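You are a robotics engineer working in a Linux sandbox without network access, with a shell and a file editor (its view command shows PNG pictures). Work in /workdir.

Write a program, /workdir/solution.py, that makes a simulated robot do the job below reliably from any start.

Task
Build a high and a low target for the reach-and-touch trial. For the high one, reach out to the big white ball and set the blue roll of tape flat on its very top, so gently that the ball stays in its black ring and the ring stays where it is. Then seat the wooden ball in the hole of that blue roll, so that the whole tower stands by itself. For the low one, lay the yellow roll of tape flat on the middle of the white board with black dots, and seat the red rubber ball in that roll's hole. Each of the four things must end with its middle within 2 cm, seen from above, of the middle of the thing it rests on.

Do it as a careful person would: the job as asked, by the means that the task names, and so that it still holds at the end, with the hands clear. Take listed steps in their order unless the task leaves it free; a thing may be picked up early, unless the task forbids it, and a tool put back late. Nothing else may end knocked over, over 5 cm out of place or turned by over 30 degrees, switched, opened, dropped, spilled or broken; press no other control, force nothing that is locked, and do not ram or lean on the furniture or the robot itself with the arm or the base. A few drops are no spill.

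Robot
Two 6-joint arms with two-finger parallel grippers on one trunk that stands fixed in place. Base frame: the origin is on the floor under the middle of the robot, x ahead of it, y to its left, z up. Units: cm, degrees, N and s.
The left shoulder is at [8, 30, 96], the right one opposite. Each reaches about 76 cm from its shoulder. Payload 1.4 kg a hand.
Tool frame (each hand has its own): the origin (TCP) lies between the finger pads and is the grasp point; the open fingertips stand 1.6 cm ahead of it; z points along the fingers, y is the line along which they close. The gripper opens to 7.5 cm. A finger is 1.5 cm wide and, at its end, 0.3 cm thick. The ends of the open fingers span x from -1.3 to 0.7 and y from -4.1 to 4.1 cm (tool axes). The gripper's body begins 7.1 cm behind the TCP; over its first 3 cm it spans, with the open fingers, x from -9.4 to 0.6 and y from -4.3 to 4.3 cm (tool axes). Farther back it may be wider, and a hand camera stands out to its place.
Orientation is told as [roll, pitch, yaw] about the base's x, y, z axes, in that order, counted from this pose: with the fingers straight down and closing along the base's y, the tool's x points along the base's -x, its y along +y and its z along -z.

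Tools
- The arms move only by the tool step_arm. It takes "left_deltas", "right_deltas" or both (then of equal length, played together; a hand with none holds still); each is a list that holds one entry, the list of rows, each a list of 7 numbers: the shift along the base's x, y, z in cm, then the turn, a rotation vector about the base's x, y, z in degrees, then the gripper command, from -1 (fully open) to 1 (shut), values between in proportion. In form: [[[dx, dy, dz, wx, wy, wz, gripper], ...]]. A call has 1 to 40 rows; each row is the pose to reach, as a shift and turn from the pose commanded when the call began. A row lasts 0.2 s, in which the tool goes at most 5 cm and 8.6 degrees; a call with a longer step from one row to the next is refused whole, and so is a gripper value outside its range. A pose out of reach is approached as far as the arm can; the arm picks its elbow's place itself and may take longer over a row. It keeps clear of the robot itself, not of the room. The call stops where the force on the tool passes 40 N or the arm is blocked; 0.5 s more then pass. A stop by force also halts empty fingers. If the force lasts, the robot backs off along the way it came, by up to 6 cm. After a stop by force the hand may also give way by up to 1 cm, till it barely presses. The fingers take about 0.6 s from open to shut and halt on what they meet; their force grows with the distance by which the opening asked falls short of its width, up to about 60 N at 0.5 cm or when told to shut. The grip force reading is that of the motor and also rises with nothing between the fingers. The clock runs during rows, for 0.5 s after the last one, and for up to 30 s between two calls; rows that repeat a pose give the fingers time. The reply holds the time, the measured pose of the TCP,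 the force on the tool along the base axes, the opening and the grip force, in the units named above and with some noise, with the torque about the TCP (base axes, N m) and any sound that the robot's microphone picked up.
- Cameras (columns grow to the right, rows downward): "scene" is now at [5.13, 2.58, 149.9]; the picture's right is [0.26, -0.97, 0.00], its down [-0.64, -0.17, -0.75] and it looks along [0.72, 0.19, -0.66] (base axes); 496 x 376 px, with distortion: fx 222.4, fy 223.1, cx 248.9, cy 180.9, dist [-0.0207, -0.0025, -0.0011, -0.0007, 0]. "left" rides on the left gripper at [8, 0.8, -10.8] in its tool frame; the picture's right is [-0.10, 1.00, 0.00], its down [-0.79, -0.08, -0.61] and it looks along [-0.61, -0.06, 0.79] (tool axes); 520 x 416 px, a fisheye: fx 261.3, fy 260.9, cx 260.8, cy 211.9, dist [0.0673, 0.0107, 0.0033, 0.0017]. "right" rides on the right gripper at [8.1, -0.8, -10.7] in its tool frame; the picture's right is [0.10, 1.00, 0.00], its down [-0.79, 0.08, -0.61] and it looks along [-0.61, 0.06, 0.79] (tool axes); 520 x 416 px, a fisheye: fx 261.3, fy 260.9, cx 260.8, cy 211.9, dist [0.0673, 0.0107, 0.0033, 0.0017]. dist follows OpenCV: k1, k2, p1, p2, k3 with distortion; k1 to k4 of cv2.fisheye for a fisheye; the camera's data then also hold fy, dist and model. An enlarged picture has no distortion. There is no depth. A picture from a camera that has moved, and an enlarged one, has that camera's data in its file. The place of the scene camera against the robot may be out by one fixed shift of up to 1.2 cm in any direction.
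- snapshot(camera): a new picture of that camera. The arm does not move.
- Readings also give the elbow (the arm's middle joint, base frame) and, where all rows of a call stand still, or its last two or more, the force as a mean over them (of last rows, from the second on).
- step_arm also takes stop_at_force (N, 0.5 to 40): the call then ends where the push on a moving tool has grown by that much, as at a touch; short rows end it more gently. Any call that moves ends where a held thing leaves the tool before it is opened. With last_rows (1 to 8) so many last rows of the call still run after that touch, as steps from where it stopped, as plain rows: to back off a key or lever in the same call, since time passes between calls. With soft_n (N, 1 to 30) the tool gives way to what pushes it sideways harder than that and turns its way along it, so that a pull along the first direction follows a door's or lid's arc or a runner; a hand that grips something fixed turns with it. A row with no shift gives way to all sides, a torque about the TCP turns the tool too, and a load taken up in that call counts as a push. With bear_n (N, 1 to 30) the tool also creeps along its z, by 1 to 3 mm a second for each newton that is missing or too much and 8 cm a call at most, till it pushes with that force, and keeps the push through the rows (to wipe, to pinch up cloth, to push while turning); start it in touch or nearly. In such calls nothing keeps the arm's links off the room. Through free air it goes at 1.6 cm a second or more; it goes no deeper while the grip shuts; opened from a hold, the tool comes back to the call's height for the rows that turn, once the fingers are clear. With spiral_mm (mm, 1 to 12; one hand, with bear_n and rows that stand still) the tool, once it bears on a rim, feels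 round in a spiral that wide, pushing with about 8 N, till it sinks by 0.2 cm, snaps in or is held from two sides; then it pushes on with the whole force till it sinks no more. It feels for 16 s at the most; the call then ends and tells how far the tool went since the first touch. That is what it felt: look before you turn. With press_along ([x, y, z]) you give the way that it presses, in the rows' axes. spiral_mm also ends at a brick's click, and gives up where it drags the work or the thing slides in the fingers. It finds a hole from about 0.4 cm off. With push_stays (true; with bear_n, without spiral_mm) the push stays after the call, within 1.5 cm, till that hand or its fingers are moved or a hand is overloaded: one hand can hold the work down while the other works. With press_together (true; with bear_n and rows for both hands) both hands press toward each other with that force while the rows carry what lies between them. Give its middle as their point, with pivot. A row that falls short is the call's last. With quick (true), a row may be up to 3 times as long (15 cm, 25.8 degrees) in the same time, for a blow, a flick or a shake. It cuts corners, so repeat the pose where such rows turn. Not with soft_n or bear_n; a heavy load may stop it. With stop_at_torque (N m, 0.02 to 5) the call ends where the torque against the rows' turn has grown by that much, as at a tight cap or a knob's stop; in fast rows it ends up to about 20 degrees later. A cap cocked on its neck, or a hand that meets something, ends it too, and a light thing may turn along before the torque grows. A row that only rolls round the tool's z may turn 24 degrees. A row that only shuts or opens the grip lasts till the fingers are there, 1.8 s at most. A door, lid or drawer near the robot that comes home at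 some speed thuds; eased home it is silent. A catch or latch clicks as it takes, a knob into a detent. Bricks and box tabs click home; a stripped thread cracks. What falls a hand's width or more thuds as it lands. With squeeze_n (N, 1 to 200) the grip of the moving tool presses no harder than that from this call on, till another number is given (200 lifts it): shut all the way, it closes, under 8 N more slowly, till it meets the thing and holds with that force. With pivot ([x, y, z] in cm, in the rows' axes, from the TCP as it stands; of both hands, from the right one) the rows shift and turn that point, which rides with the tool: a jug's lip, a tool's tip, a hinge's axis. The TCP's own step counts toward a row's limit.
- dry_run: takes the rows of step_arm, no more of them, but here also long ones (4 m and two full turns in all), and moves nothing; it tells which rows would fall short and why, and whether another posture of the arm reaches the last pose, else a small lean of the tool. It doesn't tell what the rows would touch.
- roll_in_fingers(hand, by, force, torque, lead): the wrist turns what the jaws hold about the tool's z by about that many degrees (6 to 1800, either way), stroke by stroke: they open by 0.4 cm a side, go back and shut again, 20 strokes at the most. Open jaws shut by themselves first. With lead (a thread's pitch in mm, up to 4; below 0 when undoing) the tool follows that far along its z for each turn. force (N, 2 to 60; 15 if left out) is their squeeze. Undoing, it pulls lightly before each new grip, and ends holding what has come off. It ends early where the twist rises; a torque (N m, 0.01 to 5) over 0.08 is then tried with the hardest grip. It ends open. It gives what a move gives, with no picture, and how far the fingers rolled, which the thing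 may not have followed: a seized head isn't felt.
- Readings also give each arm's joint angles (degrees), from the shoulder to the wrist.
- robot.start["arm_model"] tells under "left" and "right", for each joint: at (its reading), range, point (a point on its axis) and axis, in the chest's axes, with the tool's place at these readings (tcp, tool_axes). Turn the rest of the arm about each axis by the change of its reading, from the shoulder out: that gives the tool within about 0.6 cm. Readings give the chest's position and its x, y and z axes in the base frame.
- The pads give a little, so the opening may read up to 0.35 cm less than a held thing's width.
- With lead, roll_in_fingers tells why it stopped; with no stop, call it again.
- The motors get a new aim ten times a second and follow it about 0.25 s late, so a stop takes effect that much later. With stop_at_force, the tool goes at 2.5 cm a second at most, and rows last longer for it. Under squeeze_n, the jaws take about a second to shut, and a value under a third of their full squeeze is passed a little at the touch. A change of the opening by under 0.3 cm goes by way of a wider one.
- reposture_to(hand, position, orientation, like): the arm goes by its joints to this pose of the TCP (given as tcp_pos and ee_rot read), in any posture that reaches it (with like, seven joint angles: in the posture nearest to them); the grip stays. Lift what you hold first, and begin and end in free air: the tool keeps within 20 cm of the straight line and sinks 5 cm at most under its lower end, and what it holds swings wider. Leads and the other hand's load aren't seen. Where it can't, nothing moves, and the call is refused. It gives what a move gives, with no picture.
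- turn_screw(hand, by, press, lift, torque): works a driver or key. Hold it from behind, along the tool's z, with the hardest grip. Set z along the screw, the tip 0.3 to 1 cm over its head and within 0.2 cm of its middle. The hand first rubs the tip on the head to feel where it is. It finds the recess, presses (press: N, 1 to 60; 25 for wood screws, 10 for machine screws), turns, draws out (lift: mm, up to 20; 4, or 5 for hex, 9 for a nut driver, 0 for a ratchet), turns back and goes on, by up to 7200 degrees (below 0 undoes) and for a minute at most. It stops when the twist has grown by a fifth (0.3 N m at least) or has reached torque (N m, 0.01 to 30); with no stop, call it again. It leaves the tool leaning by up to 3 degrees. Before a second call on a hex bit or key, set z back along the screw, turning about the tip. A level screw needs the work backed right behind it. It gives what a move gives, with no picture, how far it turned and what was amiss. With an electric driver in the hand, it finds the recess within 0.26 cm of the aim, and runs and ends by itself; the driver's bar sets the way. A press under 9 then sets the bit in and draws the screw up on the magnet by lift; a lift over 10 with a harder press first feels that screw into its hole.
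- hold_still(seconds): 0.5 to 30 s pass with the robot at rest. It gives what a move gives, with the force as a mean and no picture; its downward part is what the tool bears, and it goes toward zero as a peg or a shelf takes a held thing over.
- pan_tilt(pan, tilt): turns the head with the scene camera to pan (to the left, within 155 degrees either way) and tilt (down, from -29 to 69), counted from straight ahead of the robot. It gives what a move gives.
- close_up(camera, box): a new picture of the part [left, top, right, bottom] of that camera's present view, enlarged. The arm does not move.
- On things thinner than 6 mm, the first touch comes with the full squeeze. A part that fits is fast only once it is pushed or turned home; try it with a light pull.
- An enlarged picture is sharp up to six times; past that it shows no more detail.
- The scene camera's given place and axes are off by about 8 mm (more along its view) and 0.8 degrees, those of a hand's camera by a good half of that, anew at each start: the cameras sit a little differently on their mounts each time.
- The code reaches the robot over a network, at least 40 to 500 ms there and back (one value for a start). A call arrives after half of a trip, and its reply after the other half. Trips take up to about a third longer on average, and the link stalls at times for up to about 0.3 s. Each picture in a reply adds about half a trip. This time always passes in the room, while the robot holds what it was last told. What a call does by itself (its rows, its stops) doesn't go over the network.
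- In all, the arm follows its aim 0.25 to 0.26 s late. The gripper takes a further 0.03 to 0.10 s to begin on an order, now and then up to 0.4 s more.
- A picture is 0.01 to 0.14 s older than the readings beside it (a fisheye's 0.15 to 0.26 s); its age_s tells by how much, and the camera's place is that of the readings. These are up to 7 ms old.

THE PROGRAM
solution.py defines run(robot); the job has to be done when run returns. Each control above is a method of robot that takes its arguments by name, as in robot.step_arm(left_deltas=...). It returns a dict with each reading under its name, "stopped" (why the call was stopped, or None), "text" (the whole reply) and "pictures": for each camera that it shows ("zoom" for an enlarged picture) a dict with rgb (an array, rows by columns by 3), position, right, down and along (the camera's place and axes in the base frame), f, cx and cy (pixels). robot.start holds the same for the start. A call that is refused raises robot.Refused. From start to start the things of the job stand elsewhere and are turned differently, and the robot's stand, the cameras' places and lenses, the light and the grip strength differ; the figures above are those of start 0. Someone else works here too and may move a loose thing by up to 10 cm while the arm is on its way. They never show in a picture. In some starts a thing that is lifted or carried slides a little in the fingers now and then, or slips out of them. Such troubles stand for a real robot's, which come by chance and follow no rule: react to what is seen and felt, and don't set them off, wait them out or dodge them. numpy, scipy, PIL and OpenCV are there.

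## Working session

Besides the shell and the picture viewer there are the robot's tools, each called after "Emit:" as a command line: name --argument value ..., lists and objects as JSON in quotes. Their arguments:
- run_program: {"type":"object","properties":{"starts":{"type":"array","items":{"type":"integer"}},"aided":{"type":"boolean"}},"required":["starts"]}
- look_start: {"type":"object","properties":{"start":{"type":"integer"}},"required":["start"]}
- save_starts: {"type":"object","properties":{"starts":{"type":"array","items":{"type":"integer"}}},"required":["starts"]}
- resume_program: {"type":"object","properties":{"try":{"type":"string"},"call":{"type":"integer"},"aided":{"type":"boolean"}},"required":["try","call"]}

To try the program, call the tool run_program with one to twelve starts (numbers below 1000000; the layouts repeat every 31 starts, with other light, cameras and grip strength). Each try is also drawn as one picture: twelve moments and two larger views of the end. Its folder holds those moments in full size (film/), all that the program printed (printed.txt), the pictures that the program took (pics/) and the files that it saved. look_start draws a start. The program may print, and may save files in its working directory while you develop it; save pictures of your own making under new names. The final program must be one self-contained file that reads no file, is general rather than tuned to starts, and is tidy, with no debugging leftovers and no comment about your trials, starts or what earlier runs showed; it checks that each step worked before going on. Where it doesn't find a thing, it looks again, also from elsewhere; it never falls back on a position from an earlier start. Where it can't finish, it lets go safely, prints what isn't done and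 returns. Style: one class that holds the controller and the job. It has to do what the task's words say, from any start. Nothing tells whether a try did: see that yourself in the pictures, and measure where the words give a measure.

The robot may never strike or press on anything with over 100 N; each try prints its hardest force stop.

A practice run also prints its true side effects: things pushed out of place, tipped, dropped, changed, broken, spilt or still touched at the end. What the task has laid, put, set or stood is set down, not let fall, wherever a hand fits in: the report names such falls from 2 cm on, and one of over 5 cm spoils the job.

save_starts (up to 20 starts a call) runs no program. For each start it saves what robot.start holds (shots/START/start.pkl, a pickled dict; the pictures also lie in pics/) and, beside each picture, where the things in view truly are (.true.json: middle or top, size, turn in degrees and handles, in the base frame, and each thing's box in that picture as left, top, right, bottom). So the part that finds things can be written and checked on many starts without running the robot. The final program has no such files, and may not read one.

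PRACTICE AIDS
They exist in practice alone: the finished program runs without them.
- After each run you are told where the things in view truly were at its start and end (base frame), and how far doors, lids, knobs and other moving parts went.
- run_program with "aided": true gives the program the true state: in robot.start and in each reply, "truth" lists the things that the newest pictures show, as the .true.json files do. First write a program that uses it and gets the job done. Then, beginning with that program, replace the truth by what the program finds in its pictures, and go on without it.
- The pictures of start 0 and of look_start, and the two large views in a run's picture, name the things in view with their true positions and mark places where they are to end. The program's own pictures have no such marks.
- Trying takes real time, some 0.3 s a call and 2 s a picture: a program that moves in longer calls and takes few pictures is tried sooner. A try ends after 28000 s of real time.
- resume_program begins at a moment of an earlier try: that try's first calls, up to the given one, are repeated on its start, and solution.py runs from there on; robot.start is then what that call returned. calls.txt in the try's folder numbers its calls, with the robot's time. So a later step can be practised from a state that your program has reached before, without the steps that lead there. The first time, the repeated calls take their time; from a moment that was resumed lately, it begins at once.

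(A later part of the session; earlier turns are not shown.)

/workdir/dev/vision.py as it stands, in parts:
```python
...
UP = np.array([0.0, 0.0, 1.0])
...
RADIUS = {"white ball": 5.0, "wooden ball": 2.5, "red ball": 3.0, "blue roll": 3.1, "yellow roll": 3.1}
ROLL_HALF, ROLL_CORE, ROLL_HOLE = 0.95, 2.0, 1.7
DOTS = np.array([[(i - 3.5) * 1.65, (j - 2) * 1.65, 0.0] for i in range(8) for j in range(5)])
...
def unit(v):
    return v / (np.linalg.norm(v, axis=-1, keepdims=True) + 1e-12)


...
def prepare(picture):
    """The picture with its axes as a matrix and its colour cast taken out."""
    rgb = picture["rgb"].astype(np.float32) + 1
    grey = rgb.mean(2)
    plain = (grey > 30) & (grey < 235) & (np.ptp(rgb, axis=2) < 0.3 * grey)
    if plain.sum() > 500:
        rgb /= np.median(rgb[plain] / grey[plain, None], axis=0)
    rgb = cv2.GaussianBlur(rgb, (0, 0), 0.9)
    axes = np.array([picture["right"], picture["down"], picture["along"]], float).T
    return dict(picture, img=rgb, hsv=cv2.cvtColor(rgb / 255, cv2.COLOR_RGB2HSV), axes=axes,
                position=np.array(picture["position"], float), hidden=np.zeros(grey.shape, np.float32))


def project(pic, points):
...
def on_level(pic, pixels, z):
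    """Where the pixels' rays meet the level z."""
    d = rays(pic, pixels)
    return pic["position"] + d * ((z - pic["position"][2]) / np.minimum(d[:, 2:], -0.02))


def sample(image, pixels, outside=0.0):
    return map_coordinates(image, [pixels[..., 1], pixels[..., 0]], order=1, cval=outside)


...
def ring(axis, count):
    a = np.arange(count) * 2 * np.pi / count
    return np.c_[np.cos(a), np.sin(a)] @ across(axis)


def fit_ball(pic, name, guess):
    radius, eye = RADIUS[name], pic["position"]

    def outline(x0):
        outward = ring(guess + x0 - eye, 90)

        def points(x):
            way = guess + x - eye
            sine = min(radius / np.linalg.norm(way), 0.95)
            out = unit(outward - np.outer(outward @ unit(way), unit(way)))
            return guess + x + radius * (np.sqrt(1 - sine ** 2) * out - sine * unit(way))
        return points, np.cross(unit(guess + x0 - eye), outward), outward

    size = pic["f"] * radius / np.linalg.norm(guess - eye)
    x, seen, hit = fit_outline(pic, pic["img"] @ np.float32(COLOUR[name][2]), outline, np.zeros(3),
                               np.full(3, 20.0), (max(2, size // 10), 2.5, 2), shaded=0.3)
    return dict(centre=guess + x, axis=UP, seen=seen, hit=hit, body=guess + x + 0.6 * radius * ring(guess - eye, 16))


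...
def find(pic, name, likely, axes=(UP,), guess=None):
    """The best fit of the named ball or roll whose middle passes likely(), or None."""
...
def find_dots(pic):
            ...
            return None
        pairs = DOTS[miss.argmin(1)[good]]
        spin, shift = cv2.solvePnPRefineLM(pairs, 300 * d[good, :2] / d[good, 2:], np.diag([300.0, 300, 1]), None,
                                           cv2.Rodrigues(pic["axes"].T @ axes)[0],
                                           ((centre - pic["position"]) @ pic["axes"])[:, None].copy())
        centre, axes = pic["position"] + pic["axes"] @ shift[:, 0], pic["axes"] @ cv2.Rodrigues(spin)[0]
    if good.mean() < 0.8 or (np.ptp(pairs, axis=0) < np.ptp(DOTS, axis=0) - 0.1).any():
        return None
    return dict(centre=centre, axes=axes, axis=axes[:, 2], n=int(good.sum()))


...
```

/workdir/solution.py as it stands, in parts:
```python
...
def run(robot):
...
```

View /workdir/pics/a.png

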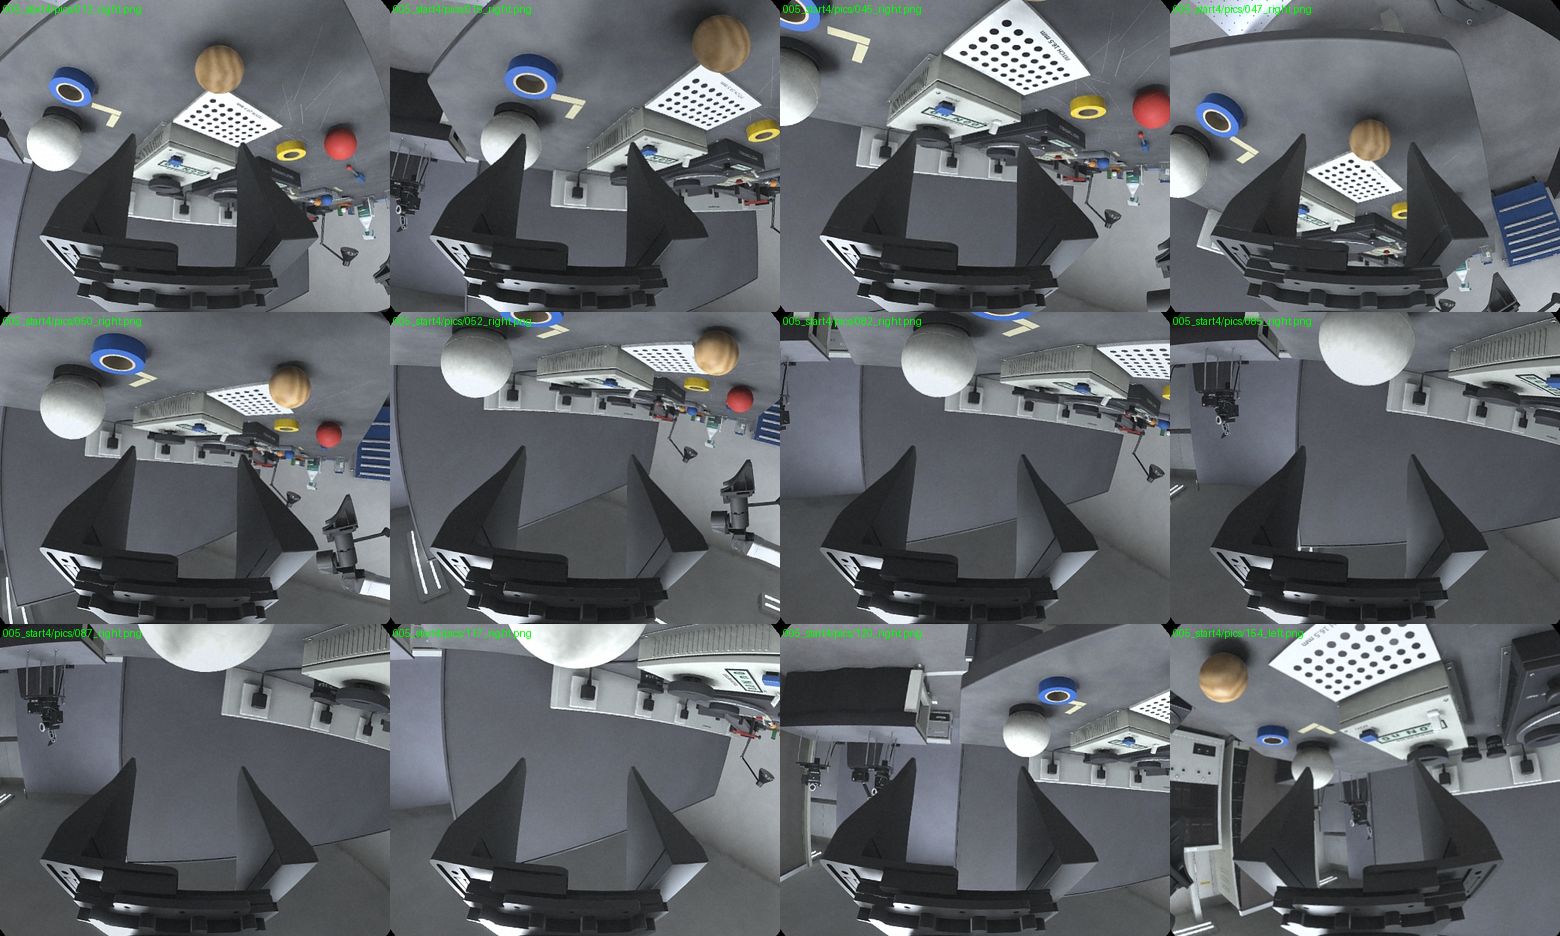

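View /workdir/runs/005_start4/film.png

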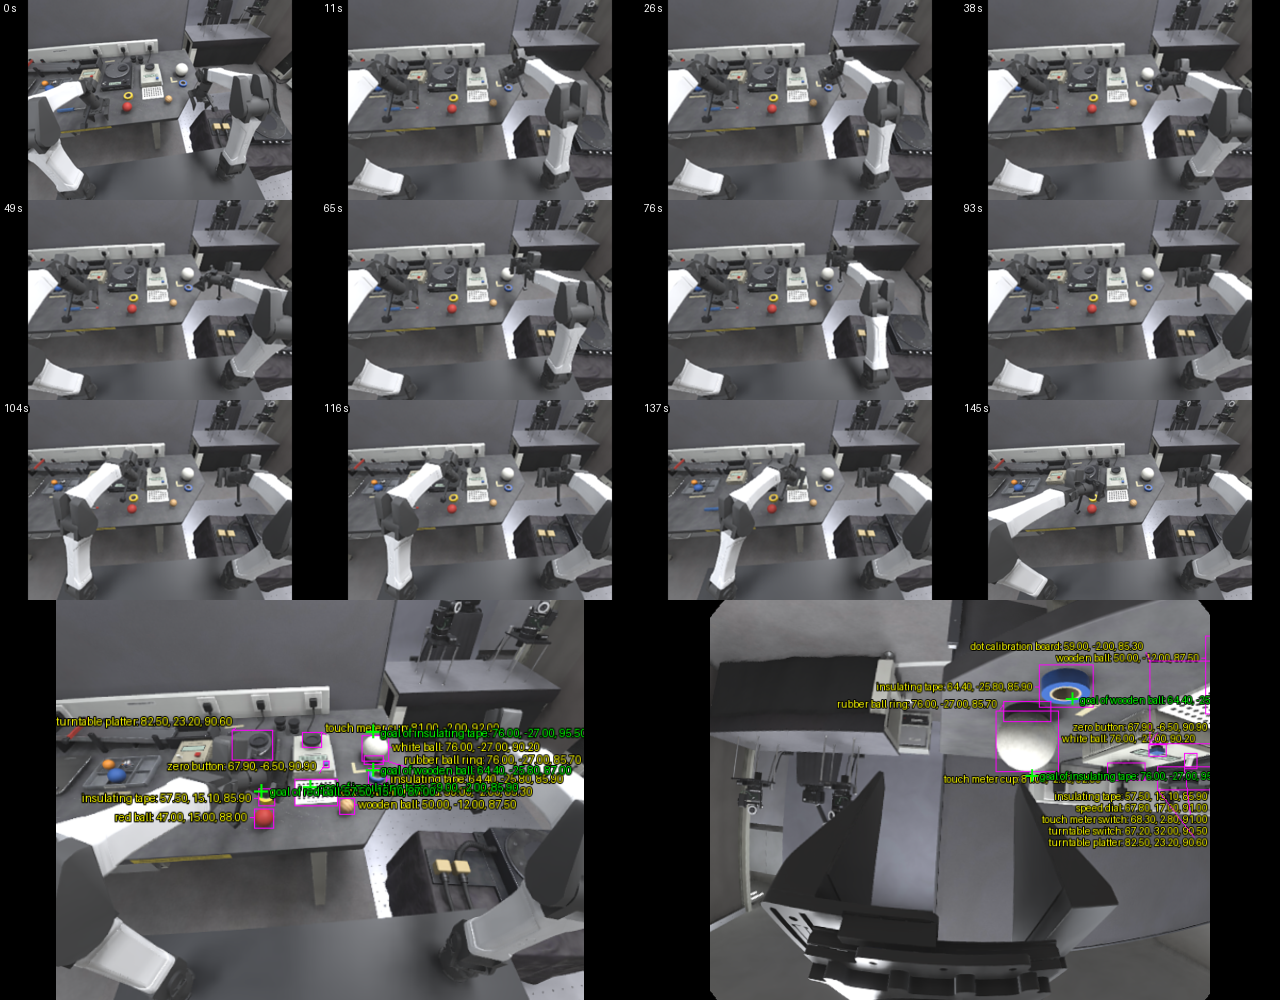

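```bash
cd /workdir/dev && python3 - <<'E'
s=open('vision.py').read()
s=s.replace("0.95, 2.0, 1.7","0.95, 2.03, 1.72")
s=s.replace("(max(2, size // 10), 2.5, 2), shaded=0.3)","(max(2, size // 10), 2.5, 2), shaded=0.2)")
s=s.replace('''    return dict(centre=centre, axes=axes, axis=axes[:, 2], n=int(good.sum()))
''','''    strip = centre + np.outer(np.linspace(-6.5, 6.5, 27), axes[:, 0])
    light = [np.median(sample(pic["hsv"][..., 2], project(pic, strip + side * axes[:, 1]))) for side in (5.5, -5.5)]
    return dict(centre=centre, axis=axes[:, 2], margin=axes[:, 1] * (1 if light[0] > light[1] else -1))


def dotted_places(pic):
    """Pixels around which the picture is richest in small dark spots on white, the best first."""
    grey = pic["img"].min(2)
    size = 2 * int(pic["f"] / 100) + 1
    spots = np.minimum(*(cv2.morphologyEx(grey, cv2.MORPH_BLACKHAT, np.ones(shape, np.uint8))
                         for shape in ((1, size), (size, 1))))
    score = cv2.GaussianBlur(np.maximum(spots - 25, 0), (0, 0), 2 * size)
    for _ in range(3):
        peak = cv2.minMaxLoc(score)[3]
        cv2.circle(score, peak, 5 * size, 0, -1)
        yield peak


def extent(name, fit, eye):
    """Points that span a thing, seen from the eye and from above."""
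    centre, axis = fit["centre"], fit["axis"]
    if name == "board":
        corners = np.array([[7.5, 6], [7.5, -5], [-7.5, -5], [-7.5, 6]])
        return centre + corners @ [np.cross(fit["margin"], axis), fit["margin"]]
    if "ball" in name:
        return centre + RADIUS[name] * np.vstack([ring(centre - eye, 24), ring(UP, 24)])
    rim = centre + RADIUS[name] * ring(axis, 24)
    return np.vstack([rim + ROLL_HALF * axis, rim - ROLL_HALF * axis])


def hide(pic, points):
    """Marks the part of the picture that the points span as covered."""
    hull = cv2.convexHull(np.round(project(pic, points)).astype(np.int32))
    cv2.fillConvexPoly(pic["hidden"], hull, 1.0)
    cv2.polylines(pic["hidden"], [hull], True, 1.0, 5)
''')
open('vision.py','w').write(s)
E
cat > table.py <<'E'
from vision import *
# The plan of the table: cells of CELL cm, the first of them at CORNER.
CELL, CORNER, CELLS = 0.25, np.array([15.0, -60.0]), (360, 460)


def cell_of(points):
    """Column and row of the plan under the points."""
    return np.clip((points[..., :2] - CORNER) / CELL, 0, np.subtract(CELLS, 1))[..., ::-1]


def disc(radius):
    return cv2.getStructuringElement(cv2.MORPH_ELLIPSE, (2 * int(radius / CELL) + 1,) * 2)


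def depth_in(mask):
    """Distance from each cell to the mask's border in cm, below zero outside the mask."""
    inside, outside = (cv2.distanceTransform(m.astype(np.uint8), cv2.DIST_L2, 5) for m in (mask > 0, mask == 0))
    return CELL * (np.minimum(inside, 1e3) - np.minimum(outside, 1e3))


def near_edges(border, inner):
    """Outward normals and offsets of the straight runs of the border that lie before all inner points."""
    headings = np.radians(np.arange(105, 255.1, 0.5))
    normals = np.c_[np.cos(headings), np.sin(headings)]
    offsets = (inner @ normals.T).max(0)[:, None] + np.arange(0.5, 40, CELL)
    for _ in range(3):
        along = np.sort(border @ normals.T, axis=0).T
        count = np.array([np.searchsorted(a, d + CELL) - np.searchsorted(a, d - CELL) for a, d in zip(along, offsets)])
        length = CELL * count / np.abs(normals).max(1)[:, None]
        i, j = np.unravel_index(length.argmax(), length.shape)
        if length[i, j] < 16:
            return
        yield normals[i], offsets[i, j]
        border = border[border @ normals[i] < offsets[i, j] - 1.5]


def table_plan(pic, level, things, dbg=None):
    """Maps of the distance inward from the table's near edges, and from the apparatus that stands on it."""
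    ground = np.dstack([np.moveaxis(np.indices(CELLS), 0, 2) * CELL + CORNER, np.full(CELLS, level)])
    plan = cv2.morphologyEx(sample(pic["img"].mean(2), project(pic, ground)), cv2.MORPH_OPEN, disc(0.75))
    shade = cv2.GaussianBlur(np.log(plan + 10), (0, 0), 1.2)
    slope = np.hypot(*np.gradient(shade)) / CELL
    covered = np.zeros(CELLS, np.uint8)
    for name, fit in things.items():
        points = extent(name, fit, pic["position"])
        spots = np.vstack([points, on_level(pic, project(pic, points), level)])
        cv2.fillConvexPoly(covered, cv2.convexHull(cell_of(spots).astype(np.int32)), 1)
    even = cv2.morphologyEx(((slope < 0.08) & (plan > 0)).astype(np.uint8), cv2.MORPH_OPEN, disc(0.75))
    count, labels = cv2.connectedComponents(even & (1 - covered), connectivity=4)
    around = (cv2.dilate(covered, disc(3)) > covered) & (labels > 0)
    bare = np.zeros(CELLS, np.uint8)
    for label in np.flatnonzero(np.bincount(labels[around], minlength=count) * CELL ** 2 > 12):
        if abs(np.median(shade[around & (labels == label)]) - np.median(shade[around])) < 0.15:
            bare[labels == label] = 1
    bare = cv2.dilate(bare, disc(0.5))
    top = cv2.fillConvexPoly(np.zeros(CELLS, np.uint8), cv2.convexHull(cv2.findNonZero(bare | covered)), 1)
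    border = ground[(bare > cv2.erode(bare, disc(CELL))) & (cv2.erode(plan, disc(2)) > 0), :2]
    for normal, offset in near_edges(border, np.array([fit["centre"][:2] for fit in things.values()])):
        top[ground[..., :2] @ normal > offset] = 0
        if dbg is not None: dbg.setdefault('lines',[]).append((normal,offset))
    fixed = cv2.morphologyEx(top & (1 - bare) & (1 - cv2.dilate(covered, disc(0.5))), cv2.MORPH_OPEN,
                             np.ones((int(8 / CELL) + 1,) * 2, np.uint8))
    if dbg is not None: dbg.update(plan=plan,slope=slope,bare=bare,top=top,fixed=fixed)
    return depth_in(top), -depth_in(fixed)
E
cat > chk3.py <<'E'
from table import *
import pickle,glob
np.set_printoptions(precision=1,suppress=True,linewidth=220)
ims=[]
for f in sorted(glob.glob('../runs/006*/log.pkl')):
    log=pickle.load(open(f,'rb'));P=prepare(log[-1][1]['pictures']['zoom'])
    F={c:find(P,c,lambda p,k:abs(p[2]-88)<10*k and abs(p[1])<55 and 20<p[0]<100) for c in RADIUS}
    T={t['name']:np.array(t['centre']) for t in log[0][1]['truth']}
    H={'white ball':5.2,'wooden ball':2.5,'red ball':3,'blue roll':.95,'yellow roll':.95}
    C={k:dict(v,centre=on_level(P,project(P,v['centre']),85+H[k])[0]) for k,v in F.items()}
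    b=T['dot calibration board']+C['wooden ball']['centre']-T['wooden ball']
    C['board']=dict(centre=b+[.5,0,.3],axis=UP,margin=np.array([-1.,0,0]))
    D={};table_plan(P,85,C,D)
    print(f,[(round(np.degrees(np.arctan2(-n[1],-n[0])),1),round(d-n@C['wooden ball']['centre'][:2],2)) for n,d in D['lines']],project(P,b),list(dotted_places(P)),round(P['f']))
    im=cv2.cvtColor(np.clip(D['plan']*1.3,0,255).astype(np.uint8),cv2.COLOR_GRAY2BGR)
    for k,c in(('bare',(0,255,0)),('top',(255,0,0)),('fixed',(0,0,255))): cv2.drawContours(im,cv2.findContours(D[k],cv2.RETR_LIST,1)[0],-1,c)
    ims+=[im[::-1,::-1]]
cv2.imwrite('../pics/a.png',np.vstack([np.hstack(ims[i:i+3]) for i in range(0,6,3)]))
for i in range(31):
    st=pickle.load(open(f'../shots/{i}/start.pkl','rb'));p=st['pictures']
    print(i,st['chest position'],p['scene']['rgb'].shape,round(p['scene']['f']),p['left']['rgb'].shape,round(p['left']['f']),end=' | ')
E
python3 chk3.py
```

```text
../runs/006_start13/log.pkl [(np.float64(-0.0), np.float64(12.46)), (np.float64(53.0), np.float64(10.5))] [190.  186.7] [(189, 185), (234, 184), (144, 187)] 403
../runs/006_start27/log.pkl [(np.float64(-0.0), np.float64(12.47)), (np.float64(52.0), np.float64(11.27))] [242.7 196. ] [(242, 195), (277, 194), (207, 196)] 348
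../runs/006_start3/log.pkl [(np.float64(-0.0), np.float64(12.94)), (np.float64(52.0), np.float64(11.03)), (np.float64(65.5), np.float64(14.65))] [197.9 173.4] [(196, 171), (241, 170), (151, 172)] 424
../runs/006_start4/log.pkl [(np.float64(-0.5), np.float64(12.39)), (np.float64(51.5), np.float64(10.66)), (np.float64(69.5), np.float64(11.07))] [248.5 159.2] [(248, 158), (283, 157), (213, 159)] 351
../runs/006_start8/log.pkl [(np.float64(0.5), np.float64(12.71)), (np.float64(52.5), np.float64(10.77))] [195.2 196.7] [(192, 195), (227, 194), (157, 197)] 396
../runs/006_start9/log.pkl [(np.float64(0.5), np.float64(12.76)), (np.float64(53.5), np.float64(11.5)), (np.float64(71.0), np.float64(11.36))] [229.6 190.9] [(228, 189), (263, 188), (193, 190)] 345
0 [-0.0, -0.0, 96.0] (376, 496, 3) 222 (416, 520, 3) 261 | 1 [-0.0, 0.01, 95.99] (376, 496, 3) 243 (416, 520, 3) 261 | 2 [0.01, -0.01, 96.0] (376, 496, 3) 263 (416, 520, 3) 261 | 3 [0.01, 0.02, 96.0] (376, 496, 3) 260 (416, 520, 3) 261 | 4 [0.01, 0.01, 96.0] (376, 496, 3) 217 (416, 520, 3) 261 | 5 [-0.0, 0.0, 95.99] (376, 496, 3) 246 (416, 520, 3) 261 | 6 [0.01, 0.01, 96.01] (376, 496, 3) 262 (416, 520, 3) 261 | 7 [0.01, -0.01, 96.01] (376, 496, 3) 277 (416, 520, 3) 261 | 8 [0.0, 0.01, 96.0] (376, 496, 3) 243 (416, 520, 3) 261 | 9 [-0.01, -0.01, 96.0] (376, 496, 3) 213 (416, 520, 3) 261 | 10 [0.0, -0.0, 96.0] (376, 496, 3) 259 (416, 520, 3) 261 | 11 [0.0, -0.0, 96.01] (376, 496, 3) 253 (416, 520, 3) 261 | 12 [-0.02, 0.01, 96.0] (376, 496, 3) 271 (416, 520, 3) 261 | 13 [-0.0, 0.0, 96.0] (376, 496, 3) 248 (416, 520, 3) 261 | 14 [0.01, 0.01, 95.99] (376, 496, 3) 215 (416, 520, 3) 261 | 15 [-0.0, 0.01, 95.99] (376, 496, 3) 264 (416, 520, 3) 261 | 16 [0.0, -0.01, 95.97] (376, 496, 3) 241 (416, 520, 3) 261 | 17 [0.0, -0.01, 95.99] (376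, 496, 3) 270 (416, 520, 3) 261 | 18 [0.0, -0.0, 96.01] (376, 496, 3) 224 (416, 520, 3) 261 | 19 [0.01, -0.0, 96.01] (376, 496, 3) 278 (416, 520, 3) 261 | 20 [-0.02, -0.01, 96.0] (376, 496, 3) 221 (416, 520, 3) 261 | 21 [0.01, -0.0, 96.0] (376, 496, 3) 244 (416, 520, 3) 261 | 22 [0.01, 0.0, 96.0] (376, 496, 3) 240 (416, 520, 3) 261 | 23 [-0.01, -0.0, 96.0] (376, 496, 3) 240 (416, 520, 3) 261 | 24 [-0.0, -0.01, 95.99] (376, 496, 3) 256 (416, 520, 3) 261 | 25 [0.01, -0.01, 96.01] (376, 496, 3) 232 (416, 520, 3) 261 | 26 [-0.0, 0.02, 96.0] (376, 496, 3) 264 (416, 520, 3) 261 | 27 [-0.0, 0.0, 95.99] (376, 496, 3) 215 (416, 520, 3) 261 | 28 [-0.01, -0.02, 95.98] (376, 496, 3) 218 (416, 520, 3) 261 | 29 [-0.01, 0.01, 95.99] (376, 496, 3) 224 (416, 520, 3) 261 | 30 [0.01, 0.0, 95.98] (376, 496, 3) 239 (416, 520, 3) 261 | 
```

View /workdir/pics/a.png

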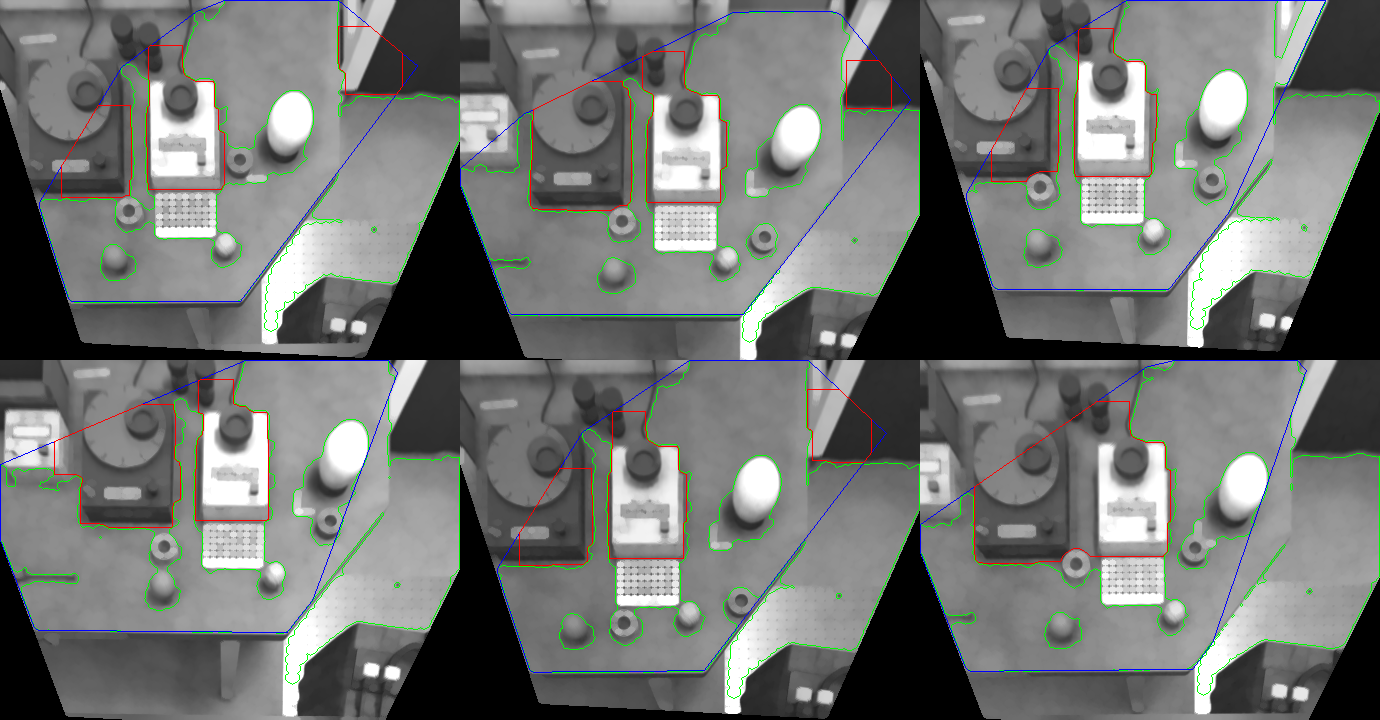

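```bash
cd /workdir/dev && python3 - <<'E'
s=open('table.py').read()
a=s.index("def near_edges")
s=s[:a]+'''def near_edges(ground, grey, inner):
    """Outward normals and offsets of the long straight edges that lie between the robot and all inner points."""
    fall = -np.dstack(np.gradient(cv2.GaussianBlur(np.log(grey + 10), (0, 0), 1.2))) / CELL
    steep = np.linalg.norm(fall, axis=2)
    ahead = CELL * unit(fall)
    crest = (steep >= sample(steep, cell_of(ground + ahead))) & (steep >= sample(steep, cell_of(ground - ahead)))
    crest &= (steep > 0.04) & (cv2.erode(grey, disc(2)) > 0)
    points, ways = ground[crest], unit(fall[crest])
    while True:
        runs = []
        for heading in np.radians(np.arange(110, 250.1, 0.5)):
            normal = np.array([np.cos(heading), np.sin(heading)])
            along = np.sort(points[ways @ normal > 0.95] @ normal)
            offsets = (inner @ normal).max() + np.arange(0.5, 40, 0.1)
            count = np.searchsorted(along, offsets + CELL) - np.searchsorted(along, offsets - CELL)
            runs.append((CELL * count.max(), normal, offsets[count.argmax()]))
        length, normal, offset = max(runs, key=lambda run: run[0])
        print(length,end=' ')
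        if length < 22:
            return
        yield normal, offset
        within = points @ normal < offset - 1
        points, ways = points[within], ways[within]


def table_plan(pic, level, things, dbg=None):
    """Maps of the distance inward from the table's near edges, and from the apparatus that stands on it."""
    ground = np.dstack([np.moveaxis(np.indices(CELLS), 0, 2) * CELL + CORNER, np.full(CELLS, level)])
    grey = sample(pic["img"].mean(2), project(pic, ground))
    inward = np.full(CELLS, 50.0)
    for normal, offset in near_edges(ground[..., :2], grey, np.array([fit["centre"][:2] for fit in things.values()])):
        inward = np.minimum(inward, offset - ground[..., :2] @ normal)
        if dbg is not None: dbg.setdefault('lines',[]).append((normal,offset))
    covered = np.zeros(CELLS, np.uint8)
    for name, fit in things.items():
        points = extent(name, fit, pic["position"])
        spots = np.vstack([points, on_level(pic, project(pic, points), level)])
        cv2.fillConvexPoly(covered, cv2.convexHull(cell_of(spots).astype(np.int32)), 1)
    shade = cv2.GaussianBlur(np.log(cv2.morphologyEx(grey, cv2.MORPH_OPEN, disc(0.75)) + 10), (0, 0), 1.2)
    even = (np.hypot(*np.gradient(shade)) < 0.08 * CELL) & (grey > 0) & (inward > 0)
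    even = cv2.morphologyEx(even.astype(np.uint8), cv2.MORPH_OPEN, disc(0.75))
    count, labels = cv2.connectedComponents(even & (1 - covered), connectivity=4)
    around = (cv2.dilate(covered, disc(3)) > covered) & (labels > 0)
    free = covered | (inward < 0)
    for label in np.flatnonzero(np.bincount(labels[around], minlength=count) * CELL ** 2 > 12):
        if abs(np.median(shade[around & (labels == label)]) - np.median(shade[around])) < 0.15:
            free[labels == label] = 1
    fixed = cv2.morphologyEx(1 - cv2.dilate(free, disc(0.5)), cv2.MORPH_OPEN, np.ones_like(disc(4)))
    if dbg is not None: dbg.update(plan=grey,bare=free,top=(inward>0).astype(np.uint8),fixed=fixed)
    return inward, CELL * cv2.distanceTransform(1 - fixed, cv2.DIST_L2, 5)
'''
a=s.index("def depth_in");b=s.index("def near_edges");s=s[:a]+s[b:]
open('table.py','w').write(s)
s=open('chk3.py').read();s=s[:s.index("for i in range(31)")];open('chk3.py','w').write(s)
E
python3 chk3.py
```

```text
46.0 39.75 26.75 10.75 ../runs/006_start13/log.pkl [(np.float64(53.5), np.float64(10.6)), (np.float64(0.5), np.float64(12.67)), (np.float64(66.0), np.float64(13.48))] [190.  186.7] [(189, 185), (234, 184), (144, 187)] 403
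55.25 32.0 13.5 ../runs/006_start27/log.pkl [(np.float64(-0.5), np.float64(13.1)), (np.float64(62.5), np.float64(6.4))] [242.7 196. ] [(242, 195), (277, 194), (207, 196)] 348
48.75 40.0 25.5 9.75 ../runs/006_start3/log.pkl [(np.float64(52.0), np.float64(11.08)), (np.float64(-0.5), np.float64(13.28)), (np.float64(65.0), np.float64(14.69))] [197.9 173.4] [(196, 171), (241, 170), (151, 172)] 424
61.0 47.0 24.0 10.0 ../runs/006_start4/log.pkl [(np.float64(-1.0), np.float64(12.93)), (np.float64(51.5), np.float64(10.56)), (np.float64(62.5), np.float64(8.83))] [248.5 159.2] [(248, 158), (283, 157), (213, 159)] 351
43.75 42.25 29.0 10.25 ../runs/006_start8/log.pkl [(np.float64(0.5), np.float64(13.06)), (np.float64(53.0), np.float64(10.96)), (np.float64(65.5), np.float64(13.19))] [195.2 196.7] [(192, 195), (227, 194), (157, 197)] 396
53.5 32.0 27.5 13.25 ../runs/006_start9/log.pkl [(np.float64(-0.0), np.float64(13.14)), (np.float64(52.0), np.float64(10.2)), (np.float64(63.5), np.float64(7.93))] [229.6 190.9] [(228, 189), (263, 188), (193, 190)] 345
```

View /workdir/pics/a.png

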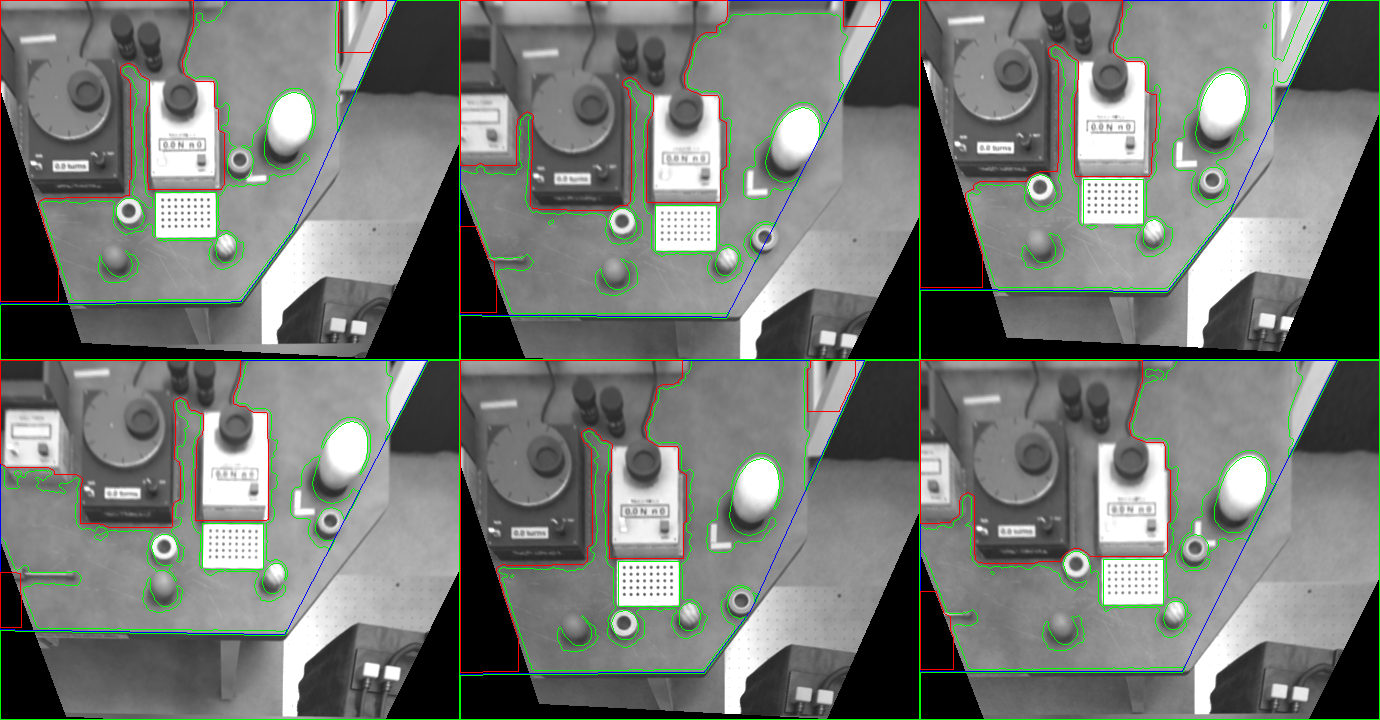

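```bash
cd /workdir/dev && python3 - <<'E'
s=open('table.py').read()
s=s.replace("(cv2.erode(grey, disc(2)) > 0)\n","(cv2.erode(grey, disc(2)) > 0) & (ground[..., 0] < inner[:, 0].max())\n")
s=s.replace("points[ways @ normal > 0.95]","points[np.abs(ways @ normal) > 0.96]")
open('table.py','w').write(s)
E
python3 chk3.py
```

```text
49.25 39.75 6.5 ../runs/006_start13/log.pkl [(np.float64(53.5), np.float64(10.7)), (np.float64(0.5), np.float64(12.67))] [190.  186.7] [(189, 185), (234, 184), (144, 187)] 403
55.25 45.5 9.0 ../runs/006_start27/log.pkl [(np.float64(-0.5), np.float64(13.1)), (np.float64(52.0), np.float64(11.27))] [242.7 196. ] [(242, 195), (277, 194), (207, 196)] 348
48.5 40.0 7.5 ../runs/006_start3/log.pkl [(np.float64(52.0), np.float64(11.08)), (np.float64(-0.5), np.float64(13.28))] [197.9 173.4] [(196, 171), (241, 170), (151, 172)] 424
61.0 47.0 9.25 ../runs/006_start4/log.pkl [(np.float64(-1.0), np.float64(12.93)), (np.float64(51.5), np.float64(10.56))] [248.5 159.2] [(248, 158), (283, 157), (213, 159)] 351
48.5 41.5 8.0 ../runs/006_start8/log.pkl [(np.float64(53.0), np.float64(11.76)), (np.float64(-0.0), np.float64(13.3))] [195.2 196.7] [(192, 195), (227, 194), (157, 197)] 396
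55.0 54.75 44.75 7.25 ../runs/006_start9/log.pkl [(np.float64(0.5), np.float64(23.71)), (np.float64(-0.0), np.float64(13.14)), (np.float64(52.5), np.float64(11.3))] [229.6 190.9] [(228, 189), (263, 188), (193, 190)] 345
```

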